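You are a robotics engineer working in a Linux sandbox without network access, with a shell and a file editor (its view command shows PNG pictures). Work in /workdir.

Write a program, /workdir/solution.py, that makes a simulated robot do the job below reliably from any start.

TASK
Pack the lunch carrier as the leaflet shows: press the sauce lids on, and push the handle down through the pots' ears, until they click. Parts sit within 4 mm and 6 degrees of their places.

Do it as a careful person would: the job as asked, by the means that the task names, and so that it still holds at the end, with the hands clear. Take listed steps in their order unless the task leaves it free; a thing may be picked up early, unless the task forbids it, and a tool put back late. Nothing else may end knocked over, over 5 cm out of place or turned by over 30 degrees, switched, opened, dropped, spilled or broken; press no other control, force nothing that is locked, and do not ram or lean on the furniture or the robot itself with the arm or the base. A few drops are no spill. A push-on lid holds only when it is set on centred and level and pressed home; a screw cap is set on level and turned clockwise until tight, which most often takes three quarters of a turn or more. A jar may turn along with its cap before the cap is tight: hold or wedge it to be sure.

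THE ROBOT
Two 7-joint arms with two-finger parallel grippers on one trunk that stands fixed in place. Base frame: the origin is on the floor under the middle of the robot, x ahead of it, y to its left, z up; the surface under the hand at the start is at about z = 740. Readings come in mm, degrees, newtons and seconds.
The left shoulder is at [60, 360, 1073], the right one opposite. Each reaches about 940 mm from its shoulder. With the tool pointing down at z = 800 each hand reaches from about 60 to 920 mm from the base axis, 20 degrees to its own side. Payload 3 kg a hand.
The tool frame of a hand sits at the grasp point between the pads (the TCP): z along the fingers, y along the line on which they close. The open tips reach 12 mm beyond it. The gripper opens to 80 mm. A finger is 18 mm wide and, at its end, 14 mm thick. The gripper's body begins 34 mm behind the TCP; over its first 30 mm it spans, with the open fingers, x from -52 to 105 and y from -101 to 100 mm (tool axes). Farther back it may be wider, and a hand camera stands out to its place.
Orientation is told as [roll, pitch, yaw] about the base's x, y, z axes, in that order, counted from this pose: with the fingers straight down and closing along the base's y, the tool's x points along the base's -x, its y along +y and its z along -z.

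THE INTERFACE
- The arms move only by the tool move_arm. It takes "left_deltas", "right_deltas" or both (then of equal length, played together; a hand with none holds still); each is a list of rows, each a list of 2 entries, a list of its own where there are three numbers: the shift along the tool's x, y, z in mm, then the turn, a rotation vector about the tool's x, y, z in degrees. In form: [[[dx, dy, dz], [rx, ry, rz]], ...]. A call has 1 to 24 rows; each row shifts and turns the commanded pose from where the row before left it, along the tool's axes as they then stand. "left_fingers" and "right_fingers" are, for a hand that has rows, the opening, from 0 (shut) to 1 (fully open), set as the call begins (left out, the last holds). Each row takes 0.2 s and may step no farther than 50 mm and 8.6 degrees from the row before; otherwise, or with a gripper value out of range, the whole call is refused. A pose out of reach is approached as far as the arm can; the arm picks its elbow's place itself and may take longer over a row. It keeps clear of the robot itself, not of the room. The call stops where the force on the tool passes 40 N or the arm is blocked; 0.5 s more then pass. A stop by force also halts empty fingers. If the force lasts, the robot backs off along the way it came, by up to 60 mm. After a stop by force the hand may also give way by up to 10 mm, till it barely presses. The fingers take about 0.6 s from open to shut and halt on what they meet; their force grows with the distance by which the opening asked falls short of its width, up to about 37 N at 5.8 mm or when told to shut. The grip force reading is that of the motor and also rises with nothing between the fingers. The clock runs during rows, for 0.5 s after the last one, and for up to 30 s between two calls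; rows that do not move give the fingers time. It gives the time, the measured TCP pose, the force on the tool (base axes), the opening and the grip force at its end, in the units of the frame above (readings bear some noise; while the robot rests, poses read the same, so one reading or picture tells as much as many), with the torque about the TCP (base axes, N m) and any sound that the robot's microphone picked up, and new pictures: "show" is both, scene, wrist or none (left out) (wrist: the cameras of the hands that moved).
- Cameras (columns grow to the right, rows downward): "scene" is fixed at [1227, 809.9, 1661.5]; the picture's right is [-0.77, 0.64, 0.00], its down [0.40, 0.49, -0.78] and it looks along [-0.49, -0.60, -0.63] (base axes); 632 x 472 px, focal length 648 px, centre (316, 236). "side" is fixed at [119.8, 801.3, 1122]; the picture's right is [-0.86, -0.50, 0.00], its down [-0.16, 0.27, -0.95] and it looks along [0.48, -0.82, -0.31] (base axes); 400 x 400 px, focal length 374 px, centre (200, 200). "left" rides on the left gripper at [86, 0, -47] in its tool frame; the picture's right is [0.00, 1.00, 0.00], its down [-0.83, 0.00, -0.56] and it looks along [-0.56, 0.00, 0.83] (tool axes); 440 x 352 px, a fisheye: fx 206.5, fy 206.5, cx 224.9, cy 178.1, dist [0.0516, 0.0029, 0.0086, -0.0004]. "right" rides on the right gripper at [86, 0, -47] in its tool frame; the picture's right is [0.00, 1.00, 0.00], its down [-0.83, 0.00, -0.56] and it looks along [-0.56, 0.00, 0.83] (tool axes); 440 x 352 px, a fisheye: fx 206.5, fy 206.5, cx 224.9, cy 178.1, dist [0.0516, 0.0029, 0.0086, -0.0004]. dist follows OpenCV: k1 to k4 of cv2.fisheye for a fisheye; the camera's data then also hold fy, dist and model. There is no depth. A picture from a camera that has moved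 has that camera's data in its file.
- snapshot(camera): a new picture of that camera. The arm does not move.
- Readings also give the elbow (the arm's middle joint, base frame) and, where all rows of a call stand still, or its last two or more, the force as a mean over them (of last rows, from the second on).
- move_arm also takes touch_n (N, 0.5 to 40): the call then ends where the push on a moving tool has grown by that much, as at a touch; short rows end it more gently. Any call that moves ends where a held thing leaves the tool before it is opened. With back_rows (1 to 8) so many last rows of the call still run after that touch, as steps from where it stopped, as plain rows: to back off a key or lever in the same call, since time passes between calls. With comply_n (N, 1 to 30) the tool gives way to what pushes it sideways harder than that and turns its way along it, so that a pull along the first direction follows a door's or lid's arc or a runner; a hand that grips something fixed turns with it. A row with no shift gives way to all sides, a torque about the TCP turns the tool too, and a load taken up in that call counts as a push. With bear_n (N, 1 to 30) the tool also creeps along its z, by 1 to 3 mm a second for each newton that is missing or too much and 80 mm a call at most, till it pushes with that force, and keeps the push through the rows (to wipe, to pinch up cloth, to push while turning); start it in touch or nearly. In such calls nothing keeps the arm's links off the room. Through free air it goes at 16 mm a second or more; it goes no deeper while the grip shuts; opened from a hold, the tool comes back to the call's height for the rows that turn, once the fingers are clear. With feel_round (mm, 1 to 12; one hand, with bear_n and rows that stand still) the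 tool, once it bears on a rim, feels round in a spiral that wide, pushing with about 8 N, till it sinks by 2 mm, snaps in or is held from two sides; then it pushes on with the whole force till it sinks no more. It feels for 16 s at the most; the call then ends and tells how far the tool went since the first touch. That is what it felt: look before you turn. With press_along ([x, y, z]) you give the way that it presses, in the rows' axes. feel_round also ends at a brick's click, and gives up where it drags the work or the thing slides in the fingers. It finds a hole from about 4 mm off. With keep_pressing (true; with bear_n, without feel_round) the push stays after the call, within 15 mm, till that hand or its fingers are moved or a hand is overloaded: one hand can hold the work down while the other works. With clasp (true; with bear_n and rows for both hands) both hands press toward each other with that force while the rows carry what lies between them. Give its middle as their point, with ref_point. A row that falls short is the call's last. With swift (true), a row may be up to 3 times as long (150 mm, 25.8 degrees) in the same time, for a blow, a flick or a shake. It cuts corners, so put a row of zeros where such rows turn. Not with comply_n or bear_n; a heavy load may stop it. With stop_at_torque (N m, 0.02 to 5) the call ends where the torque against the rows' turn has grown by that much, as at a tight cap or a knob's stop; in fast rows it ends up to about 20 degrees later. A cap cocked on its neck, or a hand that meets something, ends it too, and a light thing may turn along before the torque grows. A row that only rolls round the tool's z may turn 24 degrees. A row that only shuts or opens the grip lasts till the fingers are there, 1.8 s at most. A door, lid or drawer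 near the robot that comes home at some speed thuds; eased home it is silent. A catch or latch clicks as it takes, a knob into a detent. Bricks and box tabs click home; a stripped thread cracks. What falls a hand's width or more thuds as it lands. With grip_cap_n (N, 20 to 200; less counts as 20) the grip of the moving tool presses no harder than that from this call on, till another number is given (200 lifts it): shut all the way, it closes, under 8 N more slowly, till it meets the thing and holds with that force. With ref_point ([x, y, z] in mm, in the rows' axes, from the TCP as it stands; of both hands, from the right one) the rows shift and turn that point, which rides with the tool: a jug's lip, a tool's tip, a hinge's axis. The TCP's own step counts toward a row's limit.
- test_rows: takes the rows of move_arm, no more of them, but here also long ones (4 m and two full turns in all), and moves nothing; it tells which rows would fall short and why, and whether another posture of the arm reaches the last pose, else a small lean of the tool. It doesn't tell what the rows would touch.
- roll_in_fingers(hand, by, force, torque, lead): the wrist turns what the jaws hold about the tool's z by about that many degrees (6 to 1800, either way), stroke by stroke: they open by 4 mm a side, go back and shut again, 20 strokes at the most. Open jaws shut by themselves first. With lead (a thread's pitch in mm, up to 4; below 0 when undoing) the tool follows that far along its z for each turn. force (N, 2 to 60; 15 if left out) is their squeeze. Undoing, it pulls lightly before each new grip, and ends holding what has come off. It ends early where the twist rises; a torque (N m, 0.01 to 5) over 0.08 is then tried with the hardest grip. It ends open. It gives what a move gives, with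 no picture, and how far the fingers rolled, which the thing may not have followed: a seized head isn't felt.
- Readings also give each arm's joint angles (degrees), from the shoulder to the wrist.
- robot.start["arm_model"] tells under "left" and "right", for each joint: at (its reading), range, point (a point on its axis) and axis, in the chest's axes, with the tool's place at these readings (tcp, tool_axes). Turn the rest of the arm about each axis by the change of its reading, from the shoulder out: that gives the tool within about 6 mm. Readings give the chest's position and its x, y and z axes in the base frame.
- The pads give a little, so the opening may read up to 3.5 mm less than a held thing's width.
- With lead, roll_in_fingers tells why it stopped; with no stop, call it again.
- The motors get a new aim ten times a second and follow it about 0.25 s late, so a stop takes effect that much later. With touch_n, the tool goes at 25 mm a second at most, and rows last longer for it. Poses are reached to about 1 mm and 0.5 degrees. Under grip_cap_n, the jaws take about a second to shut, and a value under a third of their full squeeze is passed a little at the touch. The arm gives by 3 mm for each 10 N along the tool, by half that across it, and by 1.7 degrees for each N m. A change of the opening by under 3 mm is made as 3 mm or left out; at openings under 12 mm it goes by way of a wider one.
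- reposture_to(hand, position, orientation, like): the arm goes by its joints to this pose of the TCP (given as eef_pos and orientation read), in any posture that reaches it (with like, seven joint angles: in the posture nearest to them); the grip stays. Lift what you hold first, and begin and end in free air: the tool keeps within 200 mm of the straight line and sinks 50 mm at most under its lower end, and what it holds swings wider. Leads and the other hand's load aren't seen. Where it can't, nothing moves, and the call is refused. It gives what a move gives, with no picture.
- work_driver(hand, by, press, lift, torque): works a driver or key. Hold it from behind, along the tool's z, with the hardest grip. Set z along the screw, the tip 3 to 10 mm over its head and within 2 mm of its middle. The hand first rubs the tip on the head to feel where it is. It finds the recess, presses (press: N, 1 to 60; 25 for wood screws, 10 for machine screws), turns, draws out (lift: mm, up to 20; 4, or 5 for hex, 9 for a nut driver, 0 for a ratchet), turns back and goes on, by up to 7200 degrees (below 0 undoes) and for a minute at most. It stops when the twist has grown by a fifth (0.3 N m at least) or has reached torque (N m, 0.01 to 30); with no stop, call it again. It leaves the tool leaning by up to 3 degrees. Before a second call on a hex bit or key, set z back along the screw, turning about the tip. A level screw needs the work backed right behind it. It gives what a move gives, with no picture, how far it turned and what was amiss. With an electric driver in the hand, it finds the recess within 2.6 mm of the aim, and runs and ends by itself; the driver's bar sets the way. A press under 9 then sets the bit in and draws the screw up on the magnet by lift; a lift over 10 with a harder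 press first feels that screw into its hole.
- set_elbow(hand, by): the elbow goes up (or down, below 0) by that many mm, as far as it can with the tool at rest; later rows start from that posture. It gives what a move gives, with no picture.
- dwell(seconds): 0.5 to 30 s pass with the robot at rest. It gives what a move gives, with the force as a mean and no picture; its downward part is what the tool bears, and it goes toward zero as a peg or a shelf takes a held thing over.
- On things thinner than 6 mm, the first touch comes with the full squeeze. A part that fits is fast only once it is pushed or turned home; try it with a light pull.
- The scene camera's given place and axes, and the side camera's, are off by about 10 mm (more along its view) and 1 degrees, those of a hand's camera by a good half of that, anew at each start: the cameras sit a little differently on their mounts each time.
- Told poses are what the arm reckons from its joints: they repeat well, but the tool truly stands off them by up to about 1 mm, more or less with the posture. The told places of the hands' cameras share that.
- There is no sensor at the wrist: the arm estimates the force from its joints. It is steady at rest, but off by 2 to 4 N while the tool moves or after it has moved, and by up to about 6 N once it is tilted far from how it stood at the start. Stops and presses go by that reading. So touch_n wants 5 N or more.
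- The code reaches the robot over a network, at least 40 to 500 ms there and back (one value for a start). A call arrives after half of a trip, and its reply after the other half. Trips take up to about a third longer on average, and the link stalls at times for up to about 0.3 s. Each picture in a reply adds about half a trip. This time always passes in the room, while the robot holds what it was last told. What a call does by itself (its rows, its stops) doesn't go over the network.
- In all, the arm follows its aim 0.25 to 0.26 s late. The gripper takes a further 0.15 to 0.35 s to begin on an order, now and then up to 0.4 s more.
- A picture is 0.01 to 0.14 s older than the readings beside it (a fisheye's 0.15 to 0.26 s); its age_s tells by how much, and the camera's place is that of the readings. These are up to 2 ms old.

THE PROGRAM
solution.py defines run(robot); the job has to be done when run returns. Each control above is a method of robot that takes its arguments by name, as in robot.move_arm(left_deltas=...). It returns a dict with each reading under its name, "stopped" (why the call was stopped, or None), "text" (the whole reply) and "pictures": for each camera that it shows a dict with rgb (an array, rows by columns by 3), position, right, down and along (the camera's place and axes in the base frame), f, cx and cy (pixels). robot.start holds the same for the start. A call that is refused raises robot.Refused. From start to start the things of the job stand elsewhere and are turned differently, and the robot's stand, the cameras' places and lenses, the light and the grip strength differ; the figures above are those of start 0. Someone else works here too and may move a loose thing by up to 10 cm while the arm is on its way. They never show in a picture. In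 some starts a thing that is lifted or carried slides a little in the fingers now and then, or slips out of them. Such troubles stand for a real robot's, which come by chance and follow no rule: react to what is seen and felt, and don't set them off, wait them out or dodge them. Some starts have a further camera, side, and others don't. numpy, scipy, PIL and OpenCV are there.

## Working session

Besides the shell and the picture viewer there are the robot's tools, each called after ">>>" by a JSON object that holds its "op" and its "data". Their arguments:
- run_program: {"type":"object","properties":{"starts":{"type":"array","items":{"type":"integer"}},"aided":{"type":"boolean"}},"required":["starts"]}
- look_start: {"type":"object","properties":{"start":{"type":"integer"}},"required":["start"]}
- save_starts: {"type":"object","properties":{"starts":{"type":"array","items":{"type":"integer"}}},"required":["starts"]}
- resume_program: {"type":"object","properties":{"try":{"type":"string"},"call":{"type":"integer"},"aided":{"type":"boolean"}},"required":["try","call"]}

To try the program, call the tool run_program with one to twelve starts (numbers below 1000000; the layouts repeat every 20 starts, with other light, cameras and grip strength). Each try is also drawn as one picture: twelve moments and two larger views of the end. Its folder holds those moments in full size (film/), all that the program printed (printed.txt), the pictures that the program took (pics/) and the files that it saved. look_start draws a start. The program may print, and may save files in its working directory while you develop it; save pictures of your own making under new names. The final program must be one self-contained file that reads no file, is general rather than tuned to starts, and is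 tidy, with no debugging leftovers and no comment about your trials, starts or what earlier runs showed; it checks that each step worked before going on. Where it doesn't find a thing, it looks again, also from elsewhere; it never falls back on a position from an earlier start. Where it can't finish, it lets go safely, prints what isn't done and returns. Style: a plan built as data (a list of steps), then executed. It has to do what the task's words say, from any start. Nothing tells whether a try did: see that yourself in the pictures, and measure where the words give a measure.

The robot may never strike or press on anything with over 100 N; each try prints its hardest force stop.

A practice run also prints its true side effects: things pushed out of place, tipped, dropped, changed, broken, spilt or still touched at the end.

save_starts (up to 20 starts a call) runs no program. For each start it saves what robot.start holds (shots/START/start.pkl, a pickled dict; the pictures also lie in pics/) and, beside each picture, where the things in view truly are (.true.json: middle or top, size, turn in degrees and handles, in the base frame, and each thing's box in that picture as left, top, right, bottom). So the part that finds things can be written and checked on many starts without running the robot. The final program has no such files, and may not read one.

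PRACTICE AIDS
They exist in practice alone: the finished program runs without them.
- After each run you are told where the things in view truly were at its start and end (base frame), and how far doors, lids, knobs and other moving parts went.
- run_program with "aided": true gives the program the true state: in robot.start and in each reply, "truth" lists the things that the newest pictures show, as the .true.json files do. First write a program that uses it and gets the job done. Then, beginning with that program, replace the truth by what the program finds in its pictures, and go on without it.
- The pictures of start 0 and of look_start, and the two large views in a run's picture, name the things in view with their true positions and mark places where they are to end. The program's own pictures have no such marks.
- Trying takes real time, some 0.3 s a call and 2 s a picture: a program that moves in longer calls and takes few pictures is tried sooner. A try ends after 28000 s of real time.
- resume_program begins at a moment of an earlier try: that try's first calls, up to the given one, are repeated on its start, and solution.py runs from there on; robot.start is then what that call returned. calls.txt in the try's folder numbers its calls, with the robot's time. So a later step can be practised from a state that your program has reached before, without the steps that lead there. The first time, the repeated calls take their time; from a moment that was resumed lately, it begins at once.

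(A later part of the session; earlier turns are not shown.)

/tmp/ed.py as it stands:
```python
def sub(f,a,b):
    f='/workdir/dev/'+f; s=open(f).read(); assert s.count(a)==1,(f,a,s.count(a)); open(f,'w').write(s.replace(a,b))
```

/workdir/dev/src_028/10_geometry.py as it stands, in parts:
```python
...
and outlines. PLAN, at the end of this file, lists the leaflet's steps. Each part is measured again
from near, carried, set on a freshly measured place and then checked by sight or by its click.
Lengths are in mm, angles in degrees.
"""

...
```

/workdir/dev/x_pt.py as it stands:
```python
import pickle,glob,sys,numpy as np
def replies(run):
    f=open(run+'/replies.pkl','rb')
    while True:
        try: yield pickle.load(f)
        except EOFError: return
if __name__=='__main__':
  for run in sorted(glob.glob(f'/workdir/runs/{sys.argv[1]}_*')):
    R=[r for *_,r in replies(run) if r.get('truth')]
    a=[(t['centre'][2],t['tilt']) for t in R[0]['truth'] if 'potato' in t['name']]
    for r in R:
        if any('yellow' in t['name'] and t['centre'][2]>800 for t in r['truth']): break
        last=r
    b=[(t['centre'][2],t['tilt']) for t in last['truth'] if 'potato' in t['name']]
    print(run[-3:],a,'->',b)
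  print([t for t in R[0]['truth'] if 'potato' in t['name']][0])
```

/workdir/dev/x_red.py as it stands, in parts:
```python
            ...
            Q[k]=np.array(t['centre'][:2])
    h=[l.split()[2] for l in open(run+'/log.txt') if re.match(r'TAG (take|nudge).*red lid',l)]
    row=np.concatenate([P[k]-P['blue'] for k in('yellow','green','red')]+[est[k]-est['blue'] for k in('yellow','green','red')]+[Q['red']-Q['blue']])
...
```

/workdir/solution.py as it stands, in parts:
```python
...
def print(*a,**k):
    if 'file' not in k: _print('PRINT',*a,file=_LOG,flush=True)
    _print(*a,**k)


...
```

>>> {"op": "run_program", "data": {"starts": [900,901,909,911,913,918,929,933,905,907,915,919], "aided": true}}

```text
start 900: the program ran to its end; ended at 793 s after 410 calls; force stops 0; side effects: none; picture: runs/029_start900/film.png
truly, at the start (base frame, mm): blue carrier pot middle [640.0, -50.0, 773.0], turned -90.0 degrees; yellow carrier pot middle [683.0, 125.0, 773.0], turned -90.0 degrees; green carrier pot middle [522.0, 125.0, 773.0], turned -90.0 degrees; red carrier lid middle [727.0, 352.0, 763.0], turned 135.0 degrees; boiled potato middle [747.0, -168.0, 764.0], turned 87.0 degrees; corn cob slice middle [560.0, -175.0, 761.0], turned -90.0 degrees; boiled potato middle [821.0, -339.0, 756.0], turned 177.0 degrees; corn cob slice middle [738.0, -222.0, 761.0], turned 3.0 degrees; boiled potato middle [647.0, -175.0, 764.0], turned 10.0 degrees; corn cob slice middle [488.0, -175.0, 761.0], turned -90.0 degrees; boiled potato middle [468.0, -329.0, 764.0], turned 87.0 degrees; corn cob slice middle [488.0, -243.0, 761.0], turned -90.0 degrees; chilli sauce cup middle [560.0, 335.0, 762.0], turned -90.0 degrees; chilli sauce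 cup middle [560.0, 260.0, 762.0], turned -90.0 degrees; sauce cup lid middle [492.0, 397.0, 749.0], turned 92.0 degrees; sauce cup lid middle [449.0, 247.0, 752.0], turned -78.0 degrees
truly, at the end (base frame, mm): blue carrier pot middle [640.0, -50.0, 773.0], turned -90.0 degrees; yellow carrier pot middle [639.0, -50.0, 818.0], turned -90.0 degrees; green carrier pot middle [639.0, -50.0, 863.0], turned -90.0 degrees; red carrier lid middle [641.0, -50.0, 898.0], turned 106.0 degrees; boiled potato middle [668.0, -22.0, 769.0], turned 42.0 degrees; corn cob slice middle [613.0, -23.0, 811.0], turned 15.0 degrees; boiled potato middle [667.0, -77.0, 769.0], turned -86.0 degrees; corn cob slice middle [665.0, -77.0, 811.0], turned 18.0 degrees; boiled potato middle [614.0, -22.0, 769.0], turned 55.0 degrees; corn cob slice middle [667.0, -23.0, 811.0], turned -171.0 degrees; boiled potato middle [612.0, -76.0, 769.0], turned 117.0 degrees; corn cob slice middle [613.0, -78.0, 811.0], turned -75.0 degrees; chilli sauce cup middle [639.0, -21.0, 857.0], turned -105.0 degrees; chilli sauce cup middle [640.0, -80.0, 857.0], turned -104.0 degrees; sauce cup lid middle [640.0, -80.0, 870.0], turned 99.0 degrees; sauce cup lid middle [639.0, -21.0, 870.0], turned -123.0 degrees
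a sauce cup into each ring of the green pot: the fingers missed the sauce cup
The lunch carrier is packed.

start 901: the program ran to its end; ended at 860 s after 439 calls; force stops 0; side effects: none; picture: runs/029_start901/film.png
truly, at the start (base frame, mm): blue carrier pot middle [640.0, -100.0, 773.0], turned -90.0 degrees; yellow carrier pot middle [683.0, 75.0, 773.0], turned -90.0 degrees; green carrier pot middle [469.0, 10.0, 773.0], turned 89.0 degrees; red carrier lid middle [751.0, 260.0, 763.0], turned 180.0 degrees; boiled potato middle [816.0, -444.0, 756.0], turned -4.0 degrees; corn cob slice middle [779.0, -367.0, 753.0], turned -13.0 degrees; boiled potato middle [718.0, -294.0, 764.0], turned -40.0 degrees; corn cob slice middle [550.0, -280.0, 761.0], turned 88.0 degrees; boiled potato middle [647.0, -225.0, 764.0], turned 10.0 degrees; corn cob slice middle [499.0, -195.0, 761.0], turned 28.0 degrees; boiled potato middle [646.0, -293.0, 764.0], turned 60.0 degrees; corn cob slice middle [491.0, -324.0, 761.0], turned 170.0 degrees; chilli sauce cup middle [526.0, 342.0, 759.0], turned -164.0 degrees; chilli sauce cup middle [560.0, 210.0, 762.0], turned -90.0 degrees; sauce cup lid middle [447.0, 331.0, 749.0], turned -49.0 degrees; sauce cup lid middle [629.0, 331.0, 752.0], turned 11.0 degrees
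truly, at the end (base frame, mm): blue carrier pot middle [640.0, -100.0, 773.0], turned -90.0 degrees; yellow carrier pot middle [640.0, -101.0, 818.0], turned -90.0 degrees; green carrier pot middle [640.0, -101.0, 863.0], turned 90.0 degrees; red carrier lid middle [641.0, -101.0, 898.0], turned 150.0 degrees; boiled potato middle [613.0, -73.0, 769.0], turned 33.0 degrees; corn cob slice middle [667.0, -129.0, 811.0], turned 2.0 degrees; boiled potato middle [614.0, -127.0, 769.0], turned -130.0 degrees; corn cob slice middle [612.0, -75.0, 811.0], turned 149.0 degrees; boiled potato middle [669.0, -74.0, 769.0], turned -35.0 degrees; corn cob slice middle [669.0, -74.0, 811.0], turned -1.0 degrees; boiled potato middle [666.0, -128.0, 769.0], turned 75.0 degrees; corn cob slice middle [613.0, -128.0, 811.0], turned 140.0 degrees; chilli sauce cup middle [640.0, -71.0, 857.0], turned 136.0 degrees; chilli sauce cup middle [642.0, -133.0, 857.0], turned -121.0 degrees; sauce cup lid middle [640.0, -71.0, 870.0], turned -37.0 degrees; sauce cup lid middle [642.0, -133.0, 870.0], turned 17.0 degrees
a corn slice into each quarter of the yellow pot: the fingers missed the corn slice
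The lunch carrier is packed.

start 909: the program ran to its end; ended at 817 s after 410 calls; force stops 0; side effects: none; picture: runs/029_start909/film.png
truly, at the start (base frame, mm): blue carrier pot middle [606.0, -58.0, 773.0], turned -170.0 degrees; yellow carrier pot middle [683.0, 125.0, 773.0], turned -90.0 degrees; green carrier pot middle [522.0, 125.0, 773.0], turned -90.0 degrees; red carrier lid middle [755.0, 330.0, 763.0], turned 67.0 degrees; boiled potato middle [825.0, -345.0, 757.0], turned 170.0 degrees; corn cob slice middle [560.0, -175.0, 761.0], turned -90.0 degrees; boiled potato middle [674.0, -245.0, 764.0], turned -86.0 degrees; corn cob slice middle [751.0, -178.0, 761.0], turned -25.0 degrees; boiled potato middle [647.0, -175.0, 764.0], turned 10.0 degrees; corn cob slice middle [475.0, -174.0, 761.0], turned -157.0 degrees; boiled potato middle [598.0, -249.0, 764.0], turned 11.0 degrees; corn cob slice middle [540.0, -235.0, 761.0], turned 2.0 degrees; chilli sauce cup middle [560.0, 335.0, 762.0], turned -90.0 degrees; chilli sauce cup middle [573.0, 273.0, 762.0], turned -78.0 degrees; sauce cup lid middle [454.0, 397.0, 749.0], turned 85.0 degrees; sauce cup lid middle [475.0, 259.0, 752.0], turned -145.0 degrees
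truly, at the end (base frame, mm): blue carrier pot middle [606.0, -58.0, 773.0], turned -170.0 degrees; yellow carrier pot middle [606.0, -58.0, 818.0], turned -170.0 degrees; green carrier pot middle [606.0, -58.0, 863.0], turned -170.0 degrees; red carrier lid middle [606.0, -58.0, 898.0], turned 32.0 degrees; boiled potato middle [585.0, -89.0, 769.0], turned -95.0 degrees; corn cob slice middle [628.0, -27.0, 811.0], turned -110.0 degrees; boiled potato middle [638.0, -79.0, 769.0], turned -46.0 degrees; corn cob slice middle [585.0, -90.0, 811.0], turned -105.0 degrees; corn cob slice middle [637.0, -79.0, 811.0], turned -56.0 degrees; boiled potato middle [629.0, -26.0, 769.0], turned 66.0 degrees; corn cob slice middle [574.0, -37.0, 811.0], turned 58.0 degrees; chilli sauce cup middle [637.0, -54.0, 857.0], turned 175.0 degrees; chilli sauce cup middle [575.0, -64.0, 857.0], turned 6.0 degrees; sauce cup lid middle [637.0, -54.0, 870.0], turned 20.0 degrees; sauce cup lid middle [575.0, -64.0, 870.0], turned 120.0 degrees; carrier handle middle [606.0, -58.0, 862.0], turned 10.0 degrees
a sauce cup into each ring of the green pot: the left hand did not arrive: stopped in row 5 (left hand): the held thing left the tool; the commanded pose is now the measured one
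The lunch carrier is packed.

start 911: the program ran to its end; ended at 984 s after 459 calls; force stops 0; side effects: none; picture: runs/029_start911/film.png
truly, at the start (base frame, mm): blue carrier pot middle [640.0, -200.0, 773.0], turned -90.0 degrees; yellow carrier pot middle [683.0, -25.0, 773.0], turned -90.0 degrees; green carrier pot middle [522.0, -25.0, 773.0], turned -90.0 degrees; red carrier lid middle [754.0, 202.0, 763.0], turned -117.0 degrees; boiled potato middle [818.0, -463.0, 756.0], turned -31.0 degrees; corn cob slice middle [576.0, -355.0, 761.0], turned -82.0 degrees; boiled potato middle [582.0, -419.0, 764.0], turned -62.0 degrees; corn cob slice middle [470.0, -511.0, 761.0], turned -129.0 degrees; boiled potato middle [647.0, -325.0, 764.0], turned 10.0 degrees; corn cob slice middle [488.0, -325.0, 761.0], turned -90.0 degrees; boiled potato middle [646.0, -393.0, 764.0], turned 60.0 degrees; corn cob slice middle [461.0, -433.0, 761.0], turned 103.0 degrees; chilli sauce cup middle [560.0, 185.0, 762.0], turned -90.0 degrees; chilli sauce cup middle [560.0, 110.0, 762.0], turned -90.0 degrees; sauce cup lid middle [485.0, 185.0, 752.0], turned -90.0 degrees; sauce cup lid middle [485.0, 110.0, 752.0], turned -90.0 degrees
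truly, at the end (base frame, mm): blue carrier pot middle [641.0, -200.0, 773.0], turned -90.0 degrees; yellow carrier pot middle [642.0, -199.0, 818.0], turned -90.0 degrees; green carrier pot middle [642.0, -200.0, 863.0], turned -89.0 degrees; red carrier lid middle [642.0, -199.0, 898.0], turned -176.0 degrees; boiled potato middle [614.0, -174.0, 769.0], turned 168.0 degrees; corn cob slice middle [614.0, -172.0, 811.0], turned -22.0 degrees; boiled potato middle [668.0, -226.0, 769.0], turned 125.0 degrees; corn cob slice middle [616.0, -227.0, 811.0], turned -83.0 degrees; corn cob slice middle [669.0, -172.0, 811.0], turned -165.0 degrees; boiled potato middle [615.0, -226.0, 769.0], turned -1.0 degrees; corn cob slice middle [669.0, -226.0, 811.0], turned -121.0 degrees; chilli sauce cup middle [642.0, -229.0, 857.0], turned 174.0 degrees; chilli sauce cup middle [642.0, -171.0, 857.0], turned -44.0 degrees; sauce cup lid middle [642.0, -229.0, 870.0], turned -89.0 degrees; sauce cup lid middle [642.0, -171.0, 870.0], turned -74.0 degrees; carrier handle middle [641.0, -200.0, 862.0], turned -89.0 degrees
a potato into each quarter of the blue pot: the right hand did not arrive: stopped in row 5 (right hand): the held thing left the tool; the commanded pose is now the measured one
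The lunch carrier is packed.

start 913: the program ran to its end; ended at 729 s after 376 calls; force stops 0; side effects: none; picture: runs/029_start913/film.png
truly, at the start (base frame, mm): blue carrier pot middle [640.0, -150.0, 773.0], turned -90.0 degrees; yellow carrier pot middle [683.0, 25.0, 773.0], turned -90.0 degrees; green carrier pot middle [522.0, 25.0, 773.0], turned -90.0 degrees; red carrier lid middle [773.0, 209.0, 762.0], turned -29.0 degrees; boiled potato middle [828.0, -447.0, 758.0], turned -169.0 degrees; corn cob slice middle [470.0, -429.0, 761.0], turned -4.0 degrees; boiled potato middle [736.0, -310.0, 764.0], turned -128.0 degrees; corn cob slice middle [558.0, -320.0, 761.0], turned -123.0 degrees; boiled potato middle [647.0, -275.0, 764.0], turned 10.0 degrees; corn cob slice middle [496.0, -245.0, 761.0], turned 53.0 degrees; boiled potato middle [646.0, -343.0, 764.0], turned 60.0 degrees; corn cob slice middle [474.0, -340.0, 761.0], turned -143.0 degrees; chilli sauce cup middle [564.0, 289.0, 759.0], turned -22.0 degrees; chilli sauce cup middle [560.0, 160.0, 762.0], turned -90.0 degrees; sauce cup lid middle [468.0, 277.0, 752.0], turned 80.0 degrees; sauce cup lid middle [478.0, 176.0, 752.0], turned 140.0 degrees
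truly, at the end (base frame, mm): blue carrier pot middle [640.0, -150.0, 773.0], turned -90.0 degrees; yellow carrier pot middle [640.0, -150.0, 818.0], turned -90.0 degrees; green carrier pot middle [639.0, -151.0, 863.0], turned -90.0 degrees; red carrier lid middle [640.0, -150.0, 898.0], turned -28.0 degrees; boiled potato middle [614.0, -124.0, 769.0], turned -52.0 degrees; corn cob slice middle [667.0, -178.0, 811.0], turned 132.0 degrees; boiled potato middle [614.0, -176.0, 769.0], turned 156.0 degrees; corn cob slice middle [612.0, -123.0, 811.0], turned -77.0 degrees; corn cob slice middle [668.0, -123.0, 811.0], turned 24.0 degrees; boiled potato middle [667.0, -177.0, 769.0], turned 89.0 degrees; corn cob slice middle [614.0, -178.0, 811.0], turned -113.0 degrees; chilli sauce cup middle [640.0, -181.0, 857.0], turned -127.0 degrees; chilli sauce cup middle [638.0, -121.0, 857.0], turned -45.0 degrees; sauce cup lid middle [638.0, -121.0, 870.0], turned 81.0 degrees; sauce cup lid middle [640.0, -181.0, 870.0], turned 141.0 degrees; carrier handle middle [640.0, -150.0, 862.0], turned -90.0 degrees
The lunch carrier is packed.

start 918: the program ran to its end; ended at 992 s after 429 calls; force stops 0; side effects: none; picture: runs/029_start918/film.png
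truly, at the start (base frame, mm): blue carrier pot middle [640.0, -50.0, 773.0], turned -90.0 degrees; yellow carrier pot middle [683.0, 125.0, 773.0], turned -90.0 degrees; green carrier pot middle [522.0, 125.0, 773.0], turned -90.0 degrees; red carrier lid middle [685.0, 394.0, 762.0], turned 75.0 degrees; boiled potato middle [827.0, -333.0, 757.0], turned 93.0 degrees; corn cob slice middle [560.0, -175.0, 761.0], turned -90.0 degrees; boiled potato middle [744.0, -156.0, 764.0], turned -109.0 degrees; corn cob slice middle [462.0, -340.0, 761.0], turned -180.0 degrees; boiled potato middle [647.0, -175.0, 764.0], turned 10.0 degrees; corn cob slice middle [488.0, -175.0, 761.0], turned -90.0 degrees; boiled potato middle [729.0, -260.0, 764.0], turned -34.0 degrees; corn cob slice middle [527.0, -264.0, 761.0], turned 55.0 degrees; chilli sauce cup middle [585.0, 262.0, 762.0], turned -54.0 degrees; chilli sauce cup middle [485.0, 390.0, 759.0], turned 23.0 degrees; sauce cup lid middle [676.0, 253.0, 752.0], turned 34.0 degrees; sauce cup lid middle [471.0, 262.0, 752.0], turned 3.0 degrees
truly, at the end (base frame, mm): blue carrier pot middle [640.0, -50.0, 773.0], turned -90.0 degrees; yellow carrier pot middle [639.0, -50.0, 818.0], turned -90.0 degrees; green carrier pot middle [640.0, -51.0, 863.0], turned -90.0 degrees; red carrier lid middle [639.0, -50.0, 898.0], turned 0.0 degrees; boiled potato middle [667.0, -77.0, 769.0], turned -30.0 degrees; corn cob slice middle [666.0, -23.0, 811.0], turned -79.0 degrees; boiled potato middle [613.0, -76.0, 769.0], turned 160.0 degrees; corn cob slice middle [667.0, -77.0, 811.0], turned -60.0 degrees; corn cob slice middle [613.0, -77.0, 811.0], turned -90.0 degrees; boiled potato middle [668.0, -23.0, 769.0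], turned -4.0 degrees; corn cob slice middle [612.0, -23.0, 811.0], turned 85.0 degrees; chilli sauce cup middle [640.0, -20.0, 857.0], turned -55.0 degrees; chilli sauce cup middle [641.0, -81.0, 857.0], turned 24.0 degrees; sauce cup lid middle [640.0, -20.0, 870.0], turned -12.0 degrees; sauce cup lid middle [641.0, -81.0, 870.0], turned -25.0 degrees; carrier handle middle [640.0, -50.0, 862.0], turned -90.0 degrees
a corn slice into each quarter of the yellow pot: the right hand did not arrive: stopped in row 7 (right hand): the held thing left the tool; the commanded pose is now the measured one
a lid pressed onto each sauce cup: the left hand did not arrive: stopped in row 7 (left hand): the held thing left the tool; the commanded pose is now the measured one
The lunch carrier is packed.

start 929: the program ran to its end; ended at 863 s after 395 calls; force stops 0; side effects: none; picture: runs/029_start929/film.png
truly, at the start (base frame, mm): blue carrier pot middle [606.0, -58.0, 773.0], turned -170.0 degrees; yellow carrier pot middle [683.0, 125.0, 773.0], turned -90.0 degrees; green carrier pot middle [522.0, 125.0, 773.0], turned -90.0 degrees; red carrier lid middle [755.0, 330.0, 763.0], turned 67.0 degrees; boiled potato middle [825.0, -345.0, 757.0], turned 170.0 degrees; corn cob slice middle [560.0, -175.0, 761.0], turned -90.0 degrees; boiled potato middle [674.0, -245.0, 764.0], turned -86.0 degrees; corn cob slice middle [751.0, -178.0, 761.0], turned -25.0 degrees; boiled potato middle [647.0, -175.0, 764.0], turned 10.0 degrees; corn cob slice middle [475.0, -174.0, 761.0], turned -157.0 degrees; boiled potato middle [598.0, -249.0, 764.0], turned 11.0 degrees; corn cob slice middle [540.0, -235.0, 761.0], turned 2.0 degrees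; chilli sauce cup middle [560.0, 335.0, 762.0], turned -90.0 degrees; chilli sauce cup middle [573.0, 273.0, 762.0], turned -78.0 degrees; sauce cup lid middle [454.0, 397.0, 749.0], turned 85.0 degrees; sauce cup lid middle [475.0, 259.0, 752.0], turned -145.0 degrees
truly, at the end (base frame, mm): blue carrier pot middle [606.0, -58.0, 773.0], turned -170.0 degrees; yellow carrier pot middle [607.0, -58.0, 818.0], turned -170.0 degrees; green carrier pot middle [607.0, -60.0, 863.0], turned -170.0 degrees; red carrier lid middle [607.0, -59.0, 898.0], turned 17.0 degrees; boiled potato middle [586.0, -90.0, 769.0], turned -55.0 degrees; corn cob slice middle [628.0, -27.0, 811.0], turned -109.0 degrees; boiled potato middle [638.0, -80.0, 769.0], turned -46.0 degrees; corn cob slice middle [586.0, -90.0, 811.0], turned -104.0 degrees; corn cob slice middle [638.0, -81.0, 811.0], turned -56.0 degrees; boiled potato middle [629.0, -27.0, 769.0], turned 67.0 degrees; corn cob slice middle [576.0, -36.0, 811.0], turned 58.0 degrees; chilli sauce cup middle [637.0, -55.0, 857.0], turned 176.0 degrees; chilli sauce cup middle [576.0, -66.0, 857.0], turned 22.0 degrees; sauce cup lid middle [637.0, -55.0, 870.0], turned -5.0 degrees; sauce cup lid middle [576.0, -66.0, 870.0], turned 120.0 degrees; carrier handle middle [606.0, -58.0, 862.0], turned 10.0 degrees
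The lunch carrier is packed.

start 933: the program ran to its end; ended at 910 s after 425 calls; force stops 1, the hardest at 40 N; side effects: none; picture: runs/029_start933/film.png
truly, at the start (base frame, mm): blue carrier pot middle [640.0, -150.0, 773.0], turned -90.0 degrees; yellow carrier pot middle [683.0, 25.0, 773.0], turned -90.0 degrees; green carrier pot middle [522.0, 25.0, 773.0], turned -90.0 degrees; red carrier lid middle [773.0, 209.0, 762.0], turned -29.0 degrees; boiled potato middle [828.0, -447.0, 758.0], turned -169.0 degrees; corn cob slice middle [470.0, -429.0, 761.0], turned -4.0 degrees; boiled potato middle [736.0, -310.0, 764.0], turned -128.0 degrees; corn cob slice middle [558.0, -320.0, 761.0], turned -123.0 degrees; boiled potato middle [647.0, -275.0, 764.0], turned 10.0 degrees; corn cob slice middle [496.0, -245.0, 761.0], turned 53.0 degrees; boiled potato middle [646.0, -343.0, 764.0], turned 60.0 degrees; corn cob slice middle [474.0, -340.0, 761.0], turned -143.0 degrees; chilli sauce cup middle [564.0, 289.0, 759.0], turned -22.0 degrees; chilli sauce cup middle [560.0, 160.0, 762.0], turned -90.0 degrees; sauce cup lid middle [468.0, 277.0, 752.0], turned 80.0 degrees; sauce cup lid middle [478.0, 176.0, 752.0], turned 140.0 degrees
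truly, at the end (base frame, mm): blue carrier pot middle [640.0, -150.0, 773.0], turned -90.0 degrees; yellow carrier pot middle [639.0, -150.0, 818.0], turned -90.0 degrees; green carrier pot middle [640.0, -151.0, 863.0], turned -90.0 degrees; red carrier lid middle [640.0, -150.0, 898.0], turned -28.0 degrees; boiled potato middle [666.0, -177.0, 769.0], turned -135.0 degrees; corn cob slice middle [666.0, -177.0, 811.0], turned 131.0 degrees; boiled potato middle [613.0, -176.0, 769.0], turned 156.0 degrees; corn cob slice middle [611.0, -123.0, 811.0], turned -79.0 degrees; boiled potato middle [669.0, -124.0, 769.0], turned -35.0 degrees; corn cob slice middle [667.0, -123.0, 811.0], turned 23.0 degrees; boiled potato middle [613.0, -123.0, 769.0], turned 150.0 degrees; corn cob slice middle [612.0, -178.0, 811.0], turned -113.0 degrees; chilli sauce cup middle [641.0, -180.0, 857.0], turned -127.0 degrees; chilli sauce cup middle [638.0, -121.0, 857.0], turned -45.0 degrees; sauce cup lid middle [638.0, -121.0, 870.0], turned 50.0 degrees; sauce cup lid middle [641.0, -180.0, 870.0], turned 126.0 degrees
a potato into each quarter of the blue pot: the fingers missed the potato
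a lid pressed onto each sauce cup: the fingers missed the sauce lid
The lunch carrier is packed.

start 905: the program ran to its end; ended at 768 s after 359 calls; force stops 0; side effects: none; picture: runs/029_start905/film.png
truly, at the start (base frame, mm): blue carrier pot middle [640.0, -150.0, 773.0], turned -90.0 degrees; yellow carrier pot middle [683.0, 25.0, 773.0], turned -90.0 degrees; green carrier pot middle [522.0, 25.0, 773.0], turned -90.0 degrees; red carrier lid middle [709.0, 261.0, 763.0], turned 79.0 degrees; boiled potato middle [821.0, -419.0, 756.0], turned 61.0 degrees; corn cob slice middle [560.0, -275.0, 761.0], turned -90.0 degrees; boiled potato middle [718.0, -344.0, 764.0], turned -40.0 degrees; corn cob slice middle [497.0, -334.0, 761.0], turned 28.0 degrees; boiled potato middle [647.0, -275.0, 764.0], turned 10.0 degrees; corn cob slice middle [494.0, -248.0, 761.0], turned 14.0 degrees; boiled potato middle [565.0, -332.0, 764.0], turned 88.0 degrees; corn cob slice middle [467.0, -444.0, 761.0], turned -114.0 degrees; chilli sauce cup middle [553.0, 299.0, 754.0], turned 54.0 degrees; chilli sauce cup middle [560.0, 160.0, 762.0], turned -90.0 degrees; sauce cup lid middle [472.0, 260.0, 752.0], turned 18.0 degrees; sauce cup lid middle [485.0, 160.0, 752.0], turned -90.0 degrees
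truly, at the end (base frame, mm): blue carrier pot middle [640.0, -150.0, 773.0], turned -90.0 degrees; yellow carrier pot middle [639.0, -150.0, 818.0], turned -89.0 degrees; green carrier pot middle [639.0, -152.0, 863.0], turned -90.0 degrees; red carrier lid middle [638.0, -150.0, 898.0], turned 48.0 degrees; boiled potato middle [668.0, -177.0, 769.0], turned 106.0 degrees; corn cob slice middle [666.0, -122.0, 811.0], turned -74.0 degrees; boiled potato middle [612.0, -177.0, 769.0], turned -130.0 degrees; corn cob slice middle [612.0, -124.0, 811.0], turned 44.0 degrees; boiled potato middle [666.0, -124.0, 769.0], turned -34.0 degrees; corn cob slice middle [613.0, -177.0, 811.0], turned 30.0 degrees; boiled potato middle [613.0, -121.0, 769.0], turned 103.0 degrees; corn cob slice middle [666.0, -176.0, 811.0], turned 21.0 degrees; chilli sauce cup middle [638.0, -181.0, 857.0], turned 55.0 degrees; chilli sauce cup middle [639.0, -122.0, 857.0], turned -45.0 degrees; sauce cup lid middle [638.0, -181.0, 870.0], turned 3.0 degrees; sauce cup lid middle [639.0, -122.0, 870.0], turned -92.0 degrees
the yellow pot onto the blue one: the yellow pot can't be made out from near
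The lunch carrier is packed.

start 907: the program ran to its end; ended at 672 s after 348 calls; force stops 0; side effects: none; picture: runs/029_start907/film.png
truly, at the start (base frame, mm): blue carrier pot middle [640.0, -50.0, 773.0], turned -90.0 degrees; yellow carrier pot middle [683.0, 125.0, 773.0], turned -90.0 degrees; green carrier pot middle [474.0, 105.0, 773.0], turned -100.0 degrees; red carrier lid middle [694.0, 331.0, 763.0], turned -160.0 degrees; boiled potato middle [746.0, -219.0, 764.0], turned 153.0 degrees; corn cob slice middle [560.0, -175.0, 761.0], turned -90.0 degrees; boiled potato middle [776.0, -390.0, 757.0], turned -25.0 degrees; corn cob slice middle [560.0, -243.0, 761.0], turned -90.0 degrees; boiled potato middle [647.0, -175.0, 764.0], turned 10.0 degrees; corn cob slice middle [462.0, -144.0, 761.0], turned -42.0 degrees; boiled potato middle [646.0, -243.0, 764.0], turned 60.0 degrees; corn cob slice middle [460.0, -306.0, 761.0], turned -98.0 degrees; chilli sauce cup middle [476.0, 399.0, 754.0], turned 2.0 degrees; chilli sauce cup middle [568.0, 293.0, 762.0], turned -19.0 degrees; sauce cup lid middle [485.0, 335.0, 752.0], turned -90.0 degrees; sauce cup lid middle [485.0, 260.0, 752.0], turned -90.0 degrees
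truly, at the end (base frame, mm): blue carrier pot middle [640.0, -50.0, 773.0], turned -90.0 degrees; yellow carrier pot middle [640.0, -50.0, 818.0], turned -90.0 degrees; green carrier pot middle [641.0, -50.0, 863.0], turned -90.0 degrees; red carrier lid middle [641.0, -50.0, 898.0], turned 169.0 degrees; boiled potato middle [667.0, -22.0, 769.0], turned -177.0 degrees; corn cob slice middle [612.0, -23.0, 811.0], turned -14.0 degrees; boiled potato middle [612.0, -23.0, 769.0], turned 110.0 degrees; corn cob slice middle [614.0, -77.0, 811.0], turned -135.0 degrees; corn cob slice middle [668.0, -23.0, 811.0], turned -132.0 degrees; boiled potato middle [667.0, -77.0, 769.0], turned 90.0 degrees; corn cob slice middle [665.0, -77.0, 811.0], turned 22.0 degrees; chilli sauce cup middle [641.0, -81.0, 857.0], turned 17.0 degrees; chilli sauce cup middle [642.0, -19.0, 857.0], turned -79.0 degrees; sauce cup lid middle [641.0, -81.0, 870.0], turned -151.0 degrees; sauce cup lid middle [642.0, -19.0, 870.0], turned -106.0 degrees; carrier handle middle [640.0, -50.0, 862.0], turned -91.0 degrees
The lunch carrier is packed.

start 915: the program ran to its end; ended at 872 s after 408 calls; force stops 0; side effects: none; picture: runs/029_start915/film.png
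truly, at the start (base frame, mm): blue carrier pot middle [640.0, -50.0, 773.0], turned -90.0 degrees; yellow carrier pot middle [683.0, 125.0, 773.0], turned -90.0 degrees; green carrier pot middle [522.0, 125.0, 773.0], turned -90.0 degrees; red carrier lid middle [748.0, 370.0, 763.0], turned -25.0 degrees; boiled potato middle [718.0, -176.0, 764.0], turned -90.0 degrees; corn cob slice middle [554.0, -279.0, 761.0], turned -92.0 degrees; boiled potato middle [718.0, -244.0, 764.0], turned -40.0 degrees; corn cob slice middle [771.0, -336.0, 757.0], turned -61.0 degrees; boiled potato middle [620.0, -170.0, 764.0], turned -59.0 degrees; corn cob slice middle [488.0, -175.0, 761.0], turned -90.0 degrees; boiled potato middle [646.0, -243.0, 764.0], turned 60.0 degrees; corn cob slice middle [488.0, -243.0, 761.0], turned -90.0 degrees; chilli sauce cup middle [566.0, 393.0, 758.0], turned -6.0 degrees; chilli sauce cup middle [555.0, 301.0, 762.0], turned -161.0 degrees; sauce cup lid middle [495.0, 396.0, 749.0], turned -169.0 degrees; sauce cup lid middle [440.0, 262.0, 752.0], turned -125.0 degrees
truly, at the end (base frame, mm): blue carrier pot middle [640.0, -50.0, 773.0], turned -90.0 degrees; yellow carrier pot middle [640.0, -50.0, 818.0], turned -90.0 degrees; green carrier pot middle [640.0, -48.0, 863.0], turned -90.0 degrees; red carrier lid middle [641.0, -48.0, 898.0], turned -70.0 degrees; boiled potato middle [612.0, -77.0, 769.0], turned 179.0 degrees; corn cob slice middle [666.0, -23.0, 811.0], turned -136.0 degrees; boiled potato middle [668.0, -77.0, 769.0], turned -25.0 degrees; corn cob slice middle [668.0, -75.0, 811.0], turned -105.0 degrees; boiled potato middle [667.0, -23.0, 769.0], turned -74.0 degrees; corn cob slice middle [612.0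, -22.0, 811.0], turned -75.0 degrees; boiled potato middle [612.0, -23.0, 769.0], turned 149.0 degrees; corn cob slice middle [612.0, -77.0, 811.0], turned -68.0 degrees; chilli sauce cup middle [641.0, -77.0, 857.0], turned -127.0 degrees; chilli sauce cup middle [641.0, -19.0, 857.0], turned -176.0 degrees; sauce cup lid middle [641.0, -19.0, 870.0], turned -169.0 degrees; sauce cup lid middle [641.0, -77.0, 870.0], turned 173.0 degrees
the green pot onto the yellow one: the fingers missed the green pot
The lunch carrier is packed.

start 919: the program ran to its end; ended at 843 s after 419 calls; force stops 0; side effects: none; picture: runs/029_start919/film.png
truly, at the start (base frame, mm): blue carrier pot middle [640.0, -250.0, 773.0], turned -90.0 degrees; yellow carrier pot middle [683.0, -75.0, 773.0], turned -90.0 degrees; green carrier pot middle [522.0, -75.0, 773.0], turned -90.0 degrees; red carrier lid middle [696.0, 196.0, 762.0], turned 49.0 degrees; boiled potato middle [720.0, -472.0, 764.0], turned 163.0 degrees; corn cob slice middle [560.0, -375.0, 761.0], turned -90.0 degrees; boiled potato middle [851.0, -534.0, 756.0], turned 130.0 degrees; corn cob slice middle [560.0, -443.0, 761.0], turned -90.0 degrees; boiled potato middle [647.0, -375.0, 764.0], turned 10.0 degrees; corn cob slice middle [480.0, -390.0, 761.0], turned 34.0 degrees; boiled potato middle [715.0, -391.0, 764.0], turned -56.0 degrees; corn cob slice middle [620.0, -439.0, 761.0], turned 6.0 degrees; chilli sauce cup middle [557.0, 162.0, 762.0], turned -113.0 degrees; chilli sauce cup middle [682.0, 44.0, 762.0], turned 101.0 degrees; sauce cup lid middle [477.0, 147.0, 752.0], turned -134.0 degrees; sauce cup lid middle [430.0, 50.0, 750.0], turned -152.0 degrees
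truly, at the end (base frame, mm): blue carrier pot middle [641.0, -250.0, 773.0], turned -90.0 degrees; yellow carrier pot middle [640.0, -250.0, 818.0], turned -90.0 degrees; green carrier pot middle [641.0, -249.0, 863.0], turned -90.0 degrees; red carrier lid middle [642.0, -250.0, 898.0], turned 2.0 degrees; boiled potato middle [613.0, -223.0, 769.0], turned -92.0 degrees; corn cob slice middle [612.0, -223.0, 811.0], turned -15.0 degrees; boiled potato middle [666.0, -276.0, 769.0], turned 146.0 degrees; corn cob slice middle [667.0, -225.0, 811.0], turned -90.0 degrees; boiled potato middle [669.0, -222.0, 769.0], turned 10.0 degrees; corn cob slice middle [613.0, -277.0, 811.0], turned 82.0 degrees; boiled potato middle [614.0, -277.0, 769.0], turned -131.0 degrees; corn cob slice middle [667.0, -277.0, 811.0], turned 57.0 degrees; chilli sauce cup middle [642.0, -279.0, 857.0], turned 172.0 degrees; chilli sauce cup middle [642.0, -217.0, 857.0], turned 146.0 degrees; sauce cup lid middle [642.0, -217.0, 870.0], turned -150.0 degrees; sauce cup lid middle [642.0, -279.0, 870.0], turned 116.0 degrees
a corn slice into each quarter of the yellow pot: the fingers missed the corn slice
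the red lid onto the green pot: the left hand did not arrive: stopped in row 6 (left hand): the held thing left the tool; the commanded pose is now the measured one
The lunch carrier is packed.
```

```bash
cd /workdir/dev; cp -r src src_029; python3 x_pt.py 029 | cut -c1-140; python3 x_fin.py 029; python3 x_red.py 029; grep -c 'ROLL' ../runs/029_start*/log.txt | tr '\n' ' ' | sed 's/..\/runs\/029_start//g; s/\/log.txt//g'; echo; for s in 900 901 933 905 915 919; do f=../runs/029_start$s/log.txt; for n in $(grep -n 'PRINT.*\(missed\|made out\)' $f | cut -d: -f1); do echo "== $s"; sed -n "$((n-8)),$((n))p" $f | grep -v "show" | sed 's/  */ /g' | cut -c1-170; sed -n "$n,\$p" $f | grep -m1 'TAG take' | cut -c1-110; done; done
```

```text
900 [(764.0, 0), (756.0, 180), (764.0, 0), (764.0, 0)] -> [(769.0, 0), (769.0, 0), (769.0, 0), (769.0, 0)]
901 [(756.0, 180), (764.0, 0), (764.0, 0), (764.0, 0)] -> [(769.0, 0), (769.0, 0), (769.0, 0), (769.0, 0)]
905 [(756.0, 0), (764.0, 0), (764.0, 0), (764.0, 0)] -> [(769.0, 0), (769.0, 0), (769.0, 0), (769.0, 0)]
907 [(764.0, 0), (757.0, 3), (764.0, 0), (764.0, 0)] -> [(769.0, 0), (769.0, 0), (769.0, 0), (769.0, 0)]
909 [(757.0, 162), (764.0, 0), (764.0, 0), (764.0, 0)] -> [(769.0, 0), (769.0, 0), (769.0, 0), (769.0, 0)]
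911 [(756.0, 180), (764.0, 0), (764.0, 0), (764.0, 0)] -> [(769.0, 0), (769.0, 0), (769.0, 0), (769.0, 0)]
913 [(758.0, 130), (764.0, 0), (764.0, 0), (764.0, 0)] -> [(769.0, 0), (769.0, 0), (769.0, 0), (769.0, 0)]
915 [(764.0, 0), (764.0, 0), (764.0, 0), (764.0, 0)] -> [(769.0, 0), (769.0, 0), (769.0, 0), (769.0, 0)]
918 [(757.0, 130), (764.0, 0), (764.0, 0), (764.0, 0)] -> [(769.0, 0), (769.0, 0), (769.0, 0), (769.0, 0)]
919 [(764.0, 0), (756.0, 0), (764.0, 0), (764.0, 0)] -> [(769.0, 0), (769.0, 0), (769.0, 0), (769.0, 0)]
929 [(757.0, 162), (764.0, 0), (764.0, 0), (764.0, 0)] -> [(769.0, 0), (769.0, 0), (769.0, 0), (769.0, 0)]
933 [(758.0, 130), (764.0, 0), (764.0, 0), (764.0, 0)] -> [(769.0, 0), (769.0, 0), (769.0, 0), (769.0, 0)]
{'name': 'boiled potato', 'centre': [828.0, -447.0, 758.0], 'size': [38.0, 39.0, 33.0], 'yaw': -169.0, 'tilt': 130, 'foot_top_z': [733.0, 78
029_start913 boiled 3.2
boiled 48 rms 1.29 >2.5: 1 >3: 1 >3.5: 0 max 3.2
yellow 12 rms 0.87 >2.5: 0 >3: 0 >3.5: 0 max 1.4
corn 48 rms 1.07 >2.5: 0 >3: 0 >3.5: 0 max 2.2
green 12 rms 1.38 >2.5: 0 >3: 0 >3.5: 0 max 2.2
chilli 24 rms 1.40 >2.5: 1 >3: 0 >3.5: 0 max 2.8
red 12 rms 1.26 >2.5: 0 >3: 0 >3.5: 0 max 2.2
mean [-0.08 -0.17  0.17 -0.67  0.5  -0.17 -0.57  0.14 -0.38 -0.25  0.06  0.11  0.33  0.08]
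sd   [0.49 0.37 0.9  0.85 0.96 0.55 0.42 0.48 0.5  0.63 0.38 0.34 0.94 0.76]
true-est mean [ 0.49 -0.31  0.55 -0.42  0.44 -0.27] sd [0.37 0.33 0.74 0.71 0.84 0.57]
900:2 901:3 905:0 907:0 909:2 911:3 913:2 915:0 918:2 919:0 929:2 933:2 
== 900
TAG take left cost 17 sauce cup[561.1 261. 747.9]y0.0t0.0 pick [559.9 265.4 777.9]rpy[ -0. -5. -75.] put [640.7 -74. 872.4]rpy[ -0. -5. -90.]
 #265 l t510 n12 {'fingers': 0.7} [559.9, 266.0, 908.1] [-0.1, -5.2, -75.2] F [-0.5, -1.3, 1.1] g 55.4 0.1
 #267 l t512 n6 [558.9, 268.9, 818.3] [-0.1, -4.9, -74.8] F [-1.0, 1.0, 2.0] g 55.4 0.0
 #269 l t515 n6 {'touch_n': 10} [559.6, 267.3, 798.0] [-0.1, -5.0, -74.8] F [-1.0, 1.1, 2.7] g 55.4 0.0
 #270 l t517 n8 {'touch_n': 7} [559.6, 266.4, 778.8] [-0.1, -4.9, -74.8] F [0.6, -0.5, 2.6] g 55.4 0.0
 #271 l t520 n5 {'grip_cap_n': 20.0, 'fingers': 0.0} [559.5, 266.4, 778.8] [-0.1, -4.9, -74.8] F [0.7, -0.6, 2.2] g 0.0 25.1
PRINT a sauce cup into each ring of the green pot: the fingers missed the sauce cup
TAG take left cost 16 sauce cup[516.7 207.7 748. ]y-0.0t0.0 pick [515.5 212.  778. ]rpy[  0.  -5. -75.] put [6
== 901
TAG take right cost 45 corn slice[ 778.2 -368.3 740. ]y-0.0t0.0 pick [ 778.2 -363.3 767. ]rpy[ 0. 7. 90.] put [ 663.6 -124.6 824.4]rpy[ 0. 7. 135.]
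 #231 r t448 n11 {'fingers': 0.58} [778.3, -362.3, 897.5] [-0.1, 7.0, 90.0] F [0.8, 1.9, 0.8] g 46.5 0.3
 #233 r t450 n6 [779.0, -358.0, 807.5] [-0.1, 7.1, 89.9] F [-1.4, -0.1, 2.3] g 46.5 0.1
 #235 r t453 n6 {'touch_n': 10} [778.6, -360.5, 786.8] [-0.1, 7.1, 89.9] F [-1.8, -0.7, 3.7] g 46.5 0.0
 #236 r t455 n7 {'touch_n': 7} [778.6, -362.6, 767.3] [-0.1, 7.1, 89.9] F [-1.4, 1.9, 1.5] g 46.5 0.3
 #237 r t458 n5 {'grip_cap_n': 20.0, 'fingers': 0.0} [778.7, -362.6, 767.5] [-0.1, 7.1, 89.9] F [-1.5, 1.9, 1.5] g 0.0 13.7
PRINT a corn slice into each quarter of the yellow pot: the fingers missed the corn slice
TAG take right cost 47 corn slice[ 834.8 -440.4  740. ]y0.0t0.0 pick [ 832.3 -436.1  767. ]rpy[  0.   7. 120.]
== 933
 #40 r t100 n10 {'fingers': 0.6} [642.3, -347.5, 902.1] [0.1, -7.1, 45.0] F [-1.7, -0.8, 0.0] g 47.9 0.0
 #42 r t103 n6 [639.3, -352.3, 811.4] [0.1, -7.1, 45.0] F [-3.0, 0.1, 1.4] g 47.9 0.1
TOP tilt 0 toward 0 | true-est [ 53.8 -32.4 -0.5] tilt 0
 #44 r t106 n2 {'touch_n': 10} [641.3, -350.5, 792.6] [0.1, -7.2, 45.0] F [-0.4, -0.2, 1.0] g 47.9 0.2
 #45 r t109 n8 {'touch_n': 7} [642.5, -348.2, 772.6] [0.1, -7.1, 45.0] F [-1.4, -0.8, 0.6] g 47.9 0.1
 #46 r t112 n5 {'grip_cap_n': 20.0, 'fingers': 0.0} [642.5, -348.2, 772.7] [0.1, -7.2, 45.0] F [-1.3, -0.8, 0.6] g 0.0 0.0
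PRINT a potato into each quarter of the blue pot: the fingers missed the potato
TAG take right cost 30 potato[ 700.3 -378.6  747.8]y-0.0t0.0 pick [ 696.8 -382.2  772.3]rpy[-0. -7. 45.] put [
== 933
 #329 r t698 n15 [480.4, -518.9, 1039.9] [0.0, 0.0, -0.2] F [-2.2, 0.6, 0.2] g 0.0 21.0
 #330 l t702 n13 {'fingers': 0.76} [467.9, 274.7, 891.1] [0.1, 0.4, -75.3] F [-0.8, -0.6, 0.3] g 60.4 0.1
 #332 l t705 n6 [466.8, 275.0, 800.6] [0.1, 0.0, -75.1] F [-0.8, -0.7, 0.8] g 60.4 0.0
 #334 l t708 n6 {'touch_n': 10} [467.9, 275.3, 778.4] [0.0, -1.1, -75.1] F [-0.9, -0.7, 0.9] g 60.4 0.1
 #335 l t710 n7 {'touch_n': 7} [468.2, 274.8, 760.0] [0.3, -1.2, -75.2] F [-1.4, -1.9, 4.3] g 60.0 0.0
 #336 l t711 n5 {'grip_cap_n': 20.0, 'fingers': 0.0} [468.9, 274.8, 760.5] [0.2, -1.2, -75.2] F [-0.8, 0.1, 0.9] g 55.1 0.1 stops so far: 1, the hardest at 40 N stopped i
PRINT a lid pressed onto each sauce cup: the fingers missed the sauce lid
TAG take left cost 33 sauce lid[468.2 275.  747.9]y-0.0t0.0 pick [468.2 275.  760.7]rpy[  0.   0. -60.] put [ 
== 905
TOP tilt 0 toward 0 | true-est [ 0.5 -0.9 0.4] tilt 0
CHECK potato err [ 0.3 -1.3 0. ]y-0.0t0.0 agree 0.88 shift [ 0.2 -0.9] | true-est [ 0.9 -0.7 0.4] tilt 0
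STATE 107
TAG take right cost 4 yellow pot[682.2 26.4 747.8]y-90.0t0.2 pick [629.1 -9.2 789.9]rpy[ 0. -0. 124.] put [ 585.8 -185.2 834.9]rpy[ 0. -0. 124.]
 #108 r t233 n7 {'fingers': 0.28} [628.9, -9.1, 920.3] [0.4, 0.0, 123.8] F [-0.7, -0.4, 0.4] g 22.4 0.2
 #110 r t236 n6 [628.7, -10.6, 830.1] [0.0, -0.2, 123.8] F [-0.5, -1.0, 1.2] g 22.4 0.0
PRINT the yellow pot onto the blue one: the yellow pot can't be made out from near
TAG take left cost 7 yellow pot[690.3  81.8 748.1]y-90.0t0.2 pick [637.2 117.3 790.3]rpy[  -0.   -0. -124.] pu
== 915
 #213 r t444 n24 {'fingers': 0.28} [479.1, 81.0, 918.6] [0.3, -0.6, 117.0] F [0.2, -1.4, 0.4] g 22.3 0.1
 #214 r t445 n2 {'fingers': 0.28} [468.2, 90.6, 919.3] [0.0, 0.0, 123.7] F [0.1, -1.9, -0.7] g 22.3 0.1
 #216 r t449 n6 [469.3, 89.0, 829.5] [0.0, 0.0, 123.6] F [0.3, -1.1, 1.3] g 22.3 0.0
 #218 r t451 n2 {'touch_n': 10} [469.3, 88.8, 809.6] [0.0, 0.0, 123.6] F [1.6, -2.1, 1.2] g 22.3 0.2
 #219 r t454 n7 {'touch_n': 7} [469.1, 88.9, 789.7] [0.1, 0.0, 123.6] F [0.3, -0.6, 1.0] g 22.3 0.2
 #220 r t456 n5 {'grip_cap_n': 200, 'fingers': 0.0} [469.2, 88.8, 789.9] [0.0, 0.0, 123.6] F [0.3, -0.7, 0.9] g 0.0 24.9
PRINT the green pot onto the yellow one: the fingers missed the green pot
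TAG take left cost 5 green pot[589.8  97.3 748. ]y86.7t0.2 pick [538.8 135.7 790.2]rpy[  -0.    0. -127.] put 
== 919
TAG take right cost 34 corn slice[ 619.1 -440.1 748. ]y0.0t0.0 pick [ 620.4 -435.3 775. ]rpy[-0. 7. 75.] put [ 616. -274.4 824.3]rpy[ 0. 7. 46.]
 #172 r t350 n10 {'fingers': 0.58} [620.5, -435.3, 905.5] [0.0, 6.8, 75.0] F [2.4, 0.8, 0.6] g 46.5 0.0
 #174 r t353 n6 [622.9, -430.8, 815.0] [0.1, 6.9, 75.0] F [1.3, 1.2, 0.3] g 46.5 0.0
 #176 r t356 n6 {'touch_n': 10} [622.8, -432.3, 795.4] [0.1, 6.9, 75.0] F [0.3, 0.9, -0.6] g 46.5 0.0
 #177 r t358 n8 {'touch_n': 7} [622.2, -435.5, 775.1] [0.1, 6.9, 75.0] F [0.8, 0.6, -0.4] g 46.5 0.0
 #178 r t362 n5 {'grip_cap_n': 20.0, 'fingers': 0.0} [622.0, -435.2, 775.4] [-0.1, 7.0, 75.0] F [0.8, 0.2, 1.4] g 0.0 0.9
PRINT a corn slice into each quarter of the yellow pot: the fingers missed the corn slice
TAG take right cost 33 corn slice[ 480.1 -390.4  748. ]y-0.0t0.0 pick [ 485.1 -390.4  775. ]rpy[-0.  7. -0.] p
```

```bash
cd /workdir/dev; python3 - <<'E'
import sys; sys.path.insert(0,'/tmp')
from ed import sub
sub('src/10_geometry.py','''from near, carried, set on a freshly measured place and then checked by sight or by its click.
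Lengths are in mm, angles in degrees.''','''from near, carried, set on a freshly measured place and then checked by sight or by its click.
A potato that has rolled over is first turned back onto its flat side. After a mishap the hands
are freed and the parts are sought anew. Lengths are in mm, angles in degrees.''')
E
./mk.sh; awk 'length>120{print FILENAME": "FNR": "length}' ../solution.py; python3 -m pyflakes ../solution.py 2>&1 | head; python3 - <<'E'
import ast,re,collections
s=open('/workdir/solution.py').read(); t=ast.parse(s)
names=[]
for n in ast.walk(t):
    if isinstance(n,(ast.FunctionDef,ast.ClassDef)): names.append(n.name)
for n in t.body:
    if isinstance(n,ast.Assign):
        for x in ast.walk(n.targets[0]):
            if isinstance(x,ast.Name): names.append(x.id)
    if isinstance(n,(ast.Import,ast.ImportFrom)): names+=[a.asname or a.name for a in n.names]
    if isinstance(n,ast.ClassDef):
        for b in n.body:
            if isinstance(b,ast.AnnAssign): names.append(b.target.id)
use=collections.Counter()
for n in ast.walk(t):
    if isinstance(n,ast.Name) and isinstance(n.ctx,ast.Load): use[n.id]+=1
    if isinstance(n,ast.Attribute) and isinstance(n.ctx,ast.Load): use[n.attr]+=1
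print([n for n in names if not use[n] and not n.startswith('__')])
E
grep -n -i 'open(\|pickle\|truth\|start [0-9]\|trial\|debug\|todo' ../solution.py; wc ../solution.py; grep -n '#' ../solution.py | grep -v '\-\-\-\-' | cut -c1-150
```

```text
python3.13: No module named pyflakes
['run']
 1548  9135 74326 ../solution.py
384:SURE = 0.45     # the agreement from which a fitted outline is believed
445:    radius: float           # of a circle round all of it
446:    foot: float             # radius of the face it stands on
450:    grips: list             # tool poses that hold it
451:    width: float            # what the fingers read when they hold it
452:    margin: float = 11.0    # how much wider they open to take it
454:    drop: float = 0.0       # how far over its place it is let go, where the fingers can't go deeper
455:    play: tuple = (4, 4, 4, 6, 6, 0)    # how far its pose may be off from where it is expected
456:    near: float = 2.5       # how near to its place it is brought
457:    slack: float = 3.0      # how far it may stay short of its place as it is lowered
458:    sure: float = SURE      # the agreement from which it is believed where it wasn't expected
459:    askew: float = np.inf   # the tilt from which it is laid flat and gripped anew before it is set on
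460:    perches: tuple = (4.5, 14, 23, 32)  # how high over the carrier's top part it lies if it has fallen there
461:    crown: tuple = ()       # further outlines, which show only away from the board
462:    round: bool = True      # if not, only a half turn leaves it looking the same
464:    wall: object = None     # colour test of its outer wall
490:# A potato is flat underneath. Its tan marks show how it lies: longitude, latitude, size and strength of each.
547:# The handle's frame sits in the middle of its bar, x along the bar, the legs reaching down its z.
568:    packed: bool = False    # it is in or on the carrier
569:    done: bool = False      # and was found to be in its place
570:    top = UP                # the way a potato's top points; its pose is always taken as level
878:        self.aim = self.pose                 # the commanded pose, from which the next rows count
879:        self.load, self.held = None, None    # the thing in the fingers and its pose in the tool's frame
880:        self.view = None                     # the latest one
1028:    finish: object          # what is done with a part once it is set on
1045:# Each round of looks: the tool's x, its height, its pitch, and the y of each look for each hand.
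1049:# The sides from which a camera looks at the pots to find its seat: yaw, pitch, roll and distance.
1051:# The sideways steps by which the way down is sought for a part that stands on an edge.
1053:# The cost from which a route leaves the fingers too little room, so that a way in two legs is sought.
1063:        self.rolls_left = 10    # after so many turnings the potatoes are packed as they liegrep: warning: stray \ before -
grep: warning: stray \ before -
grep: warning: stray \ before -
```

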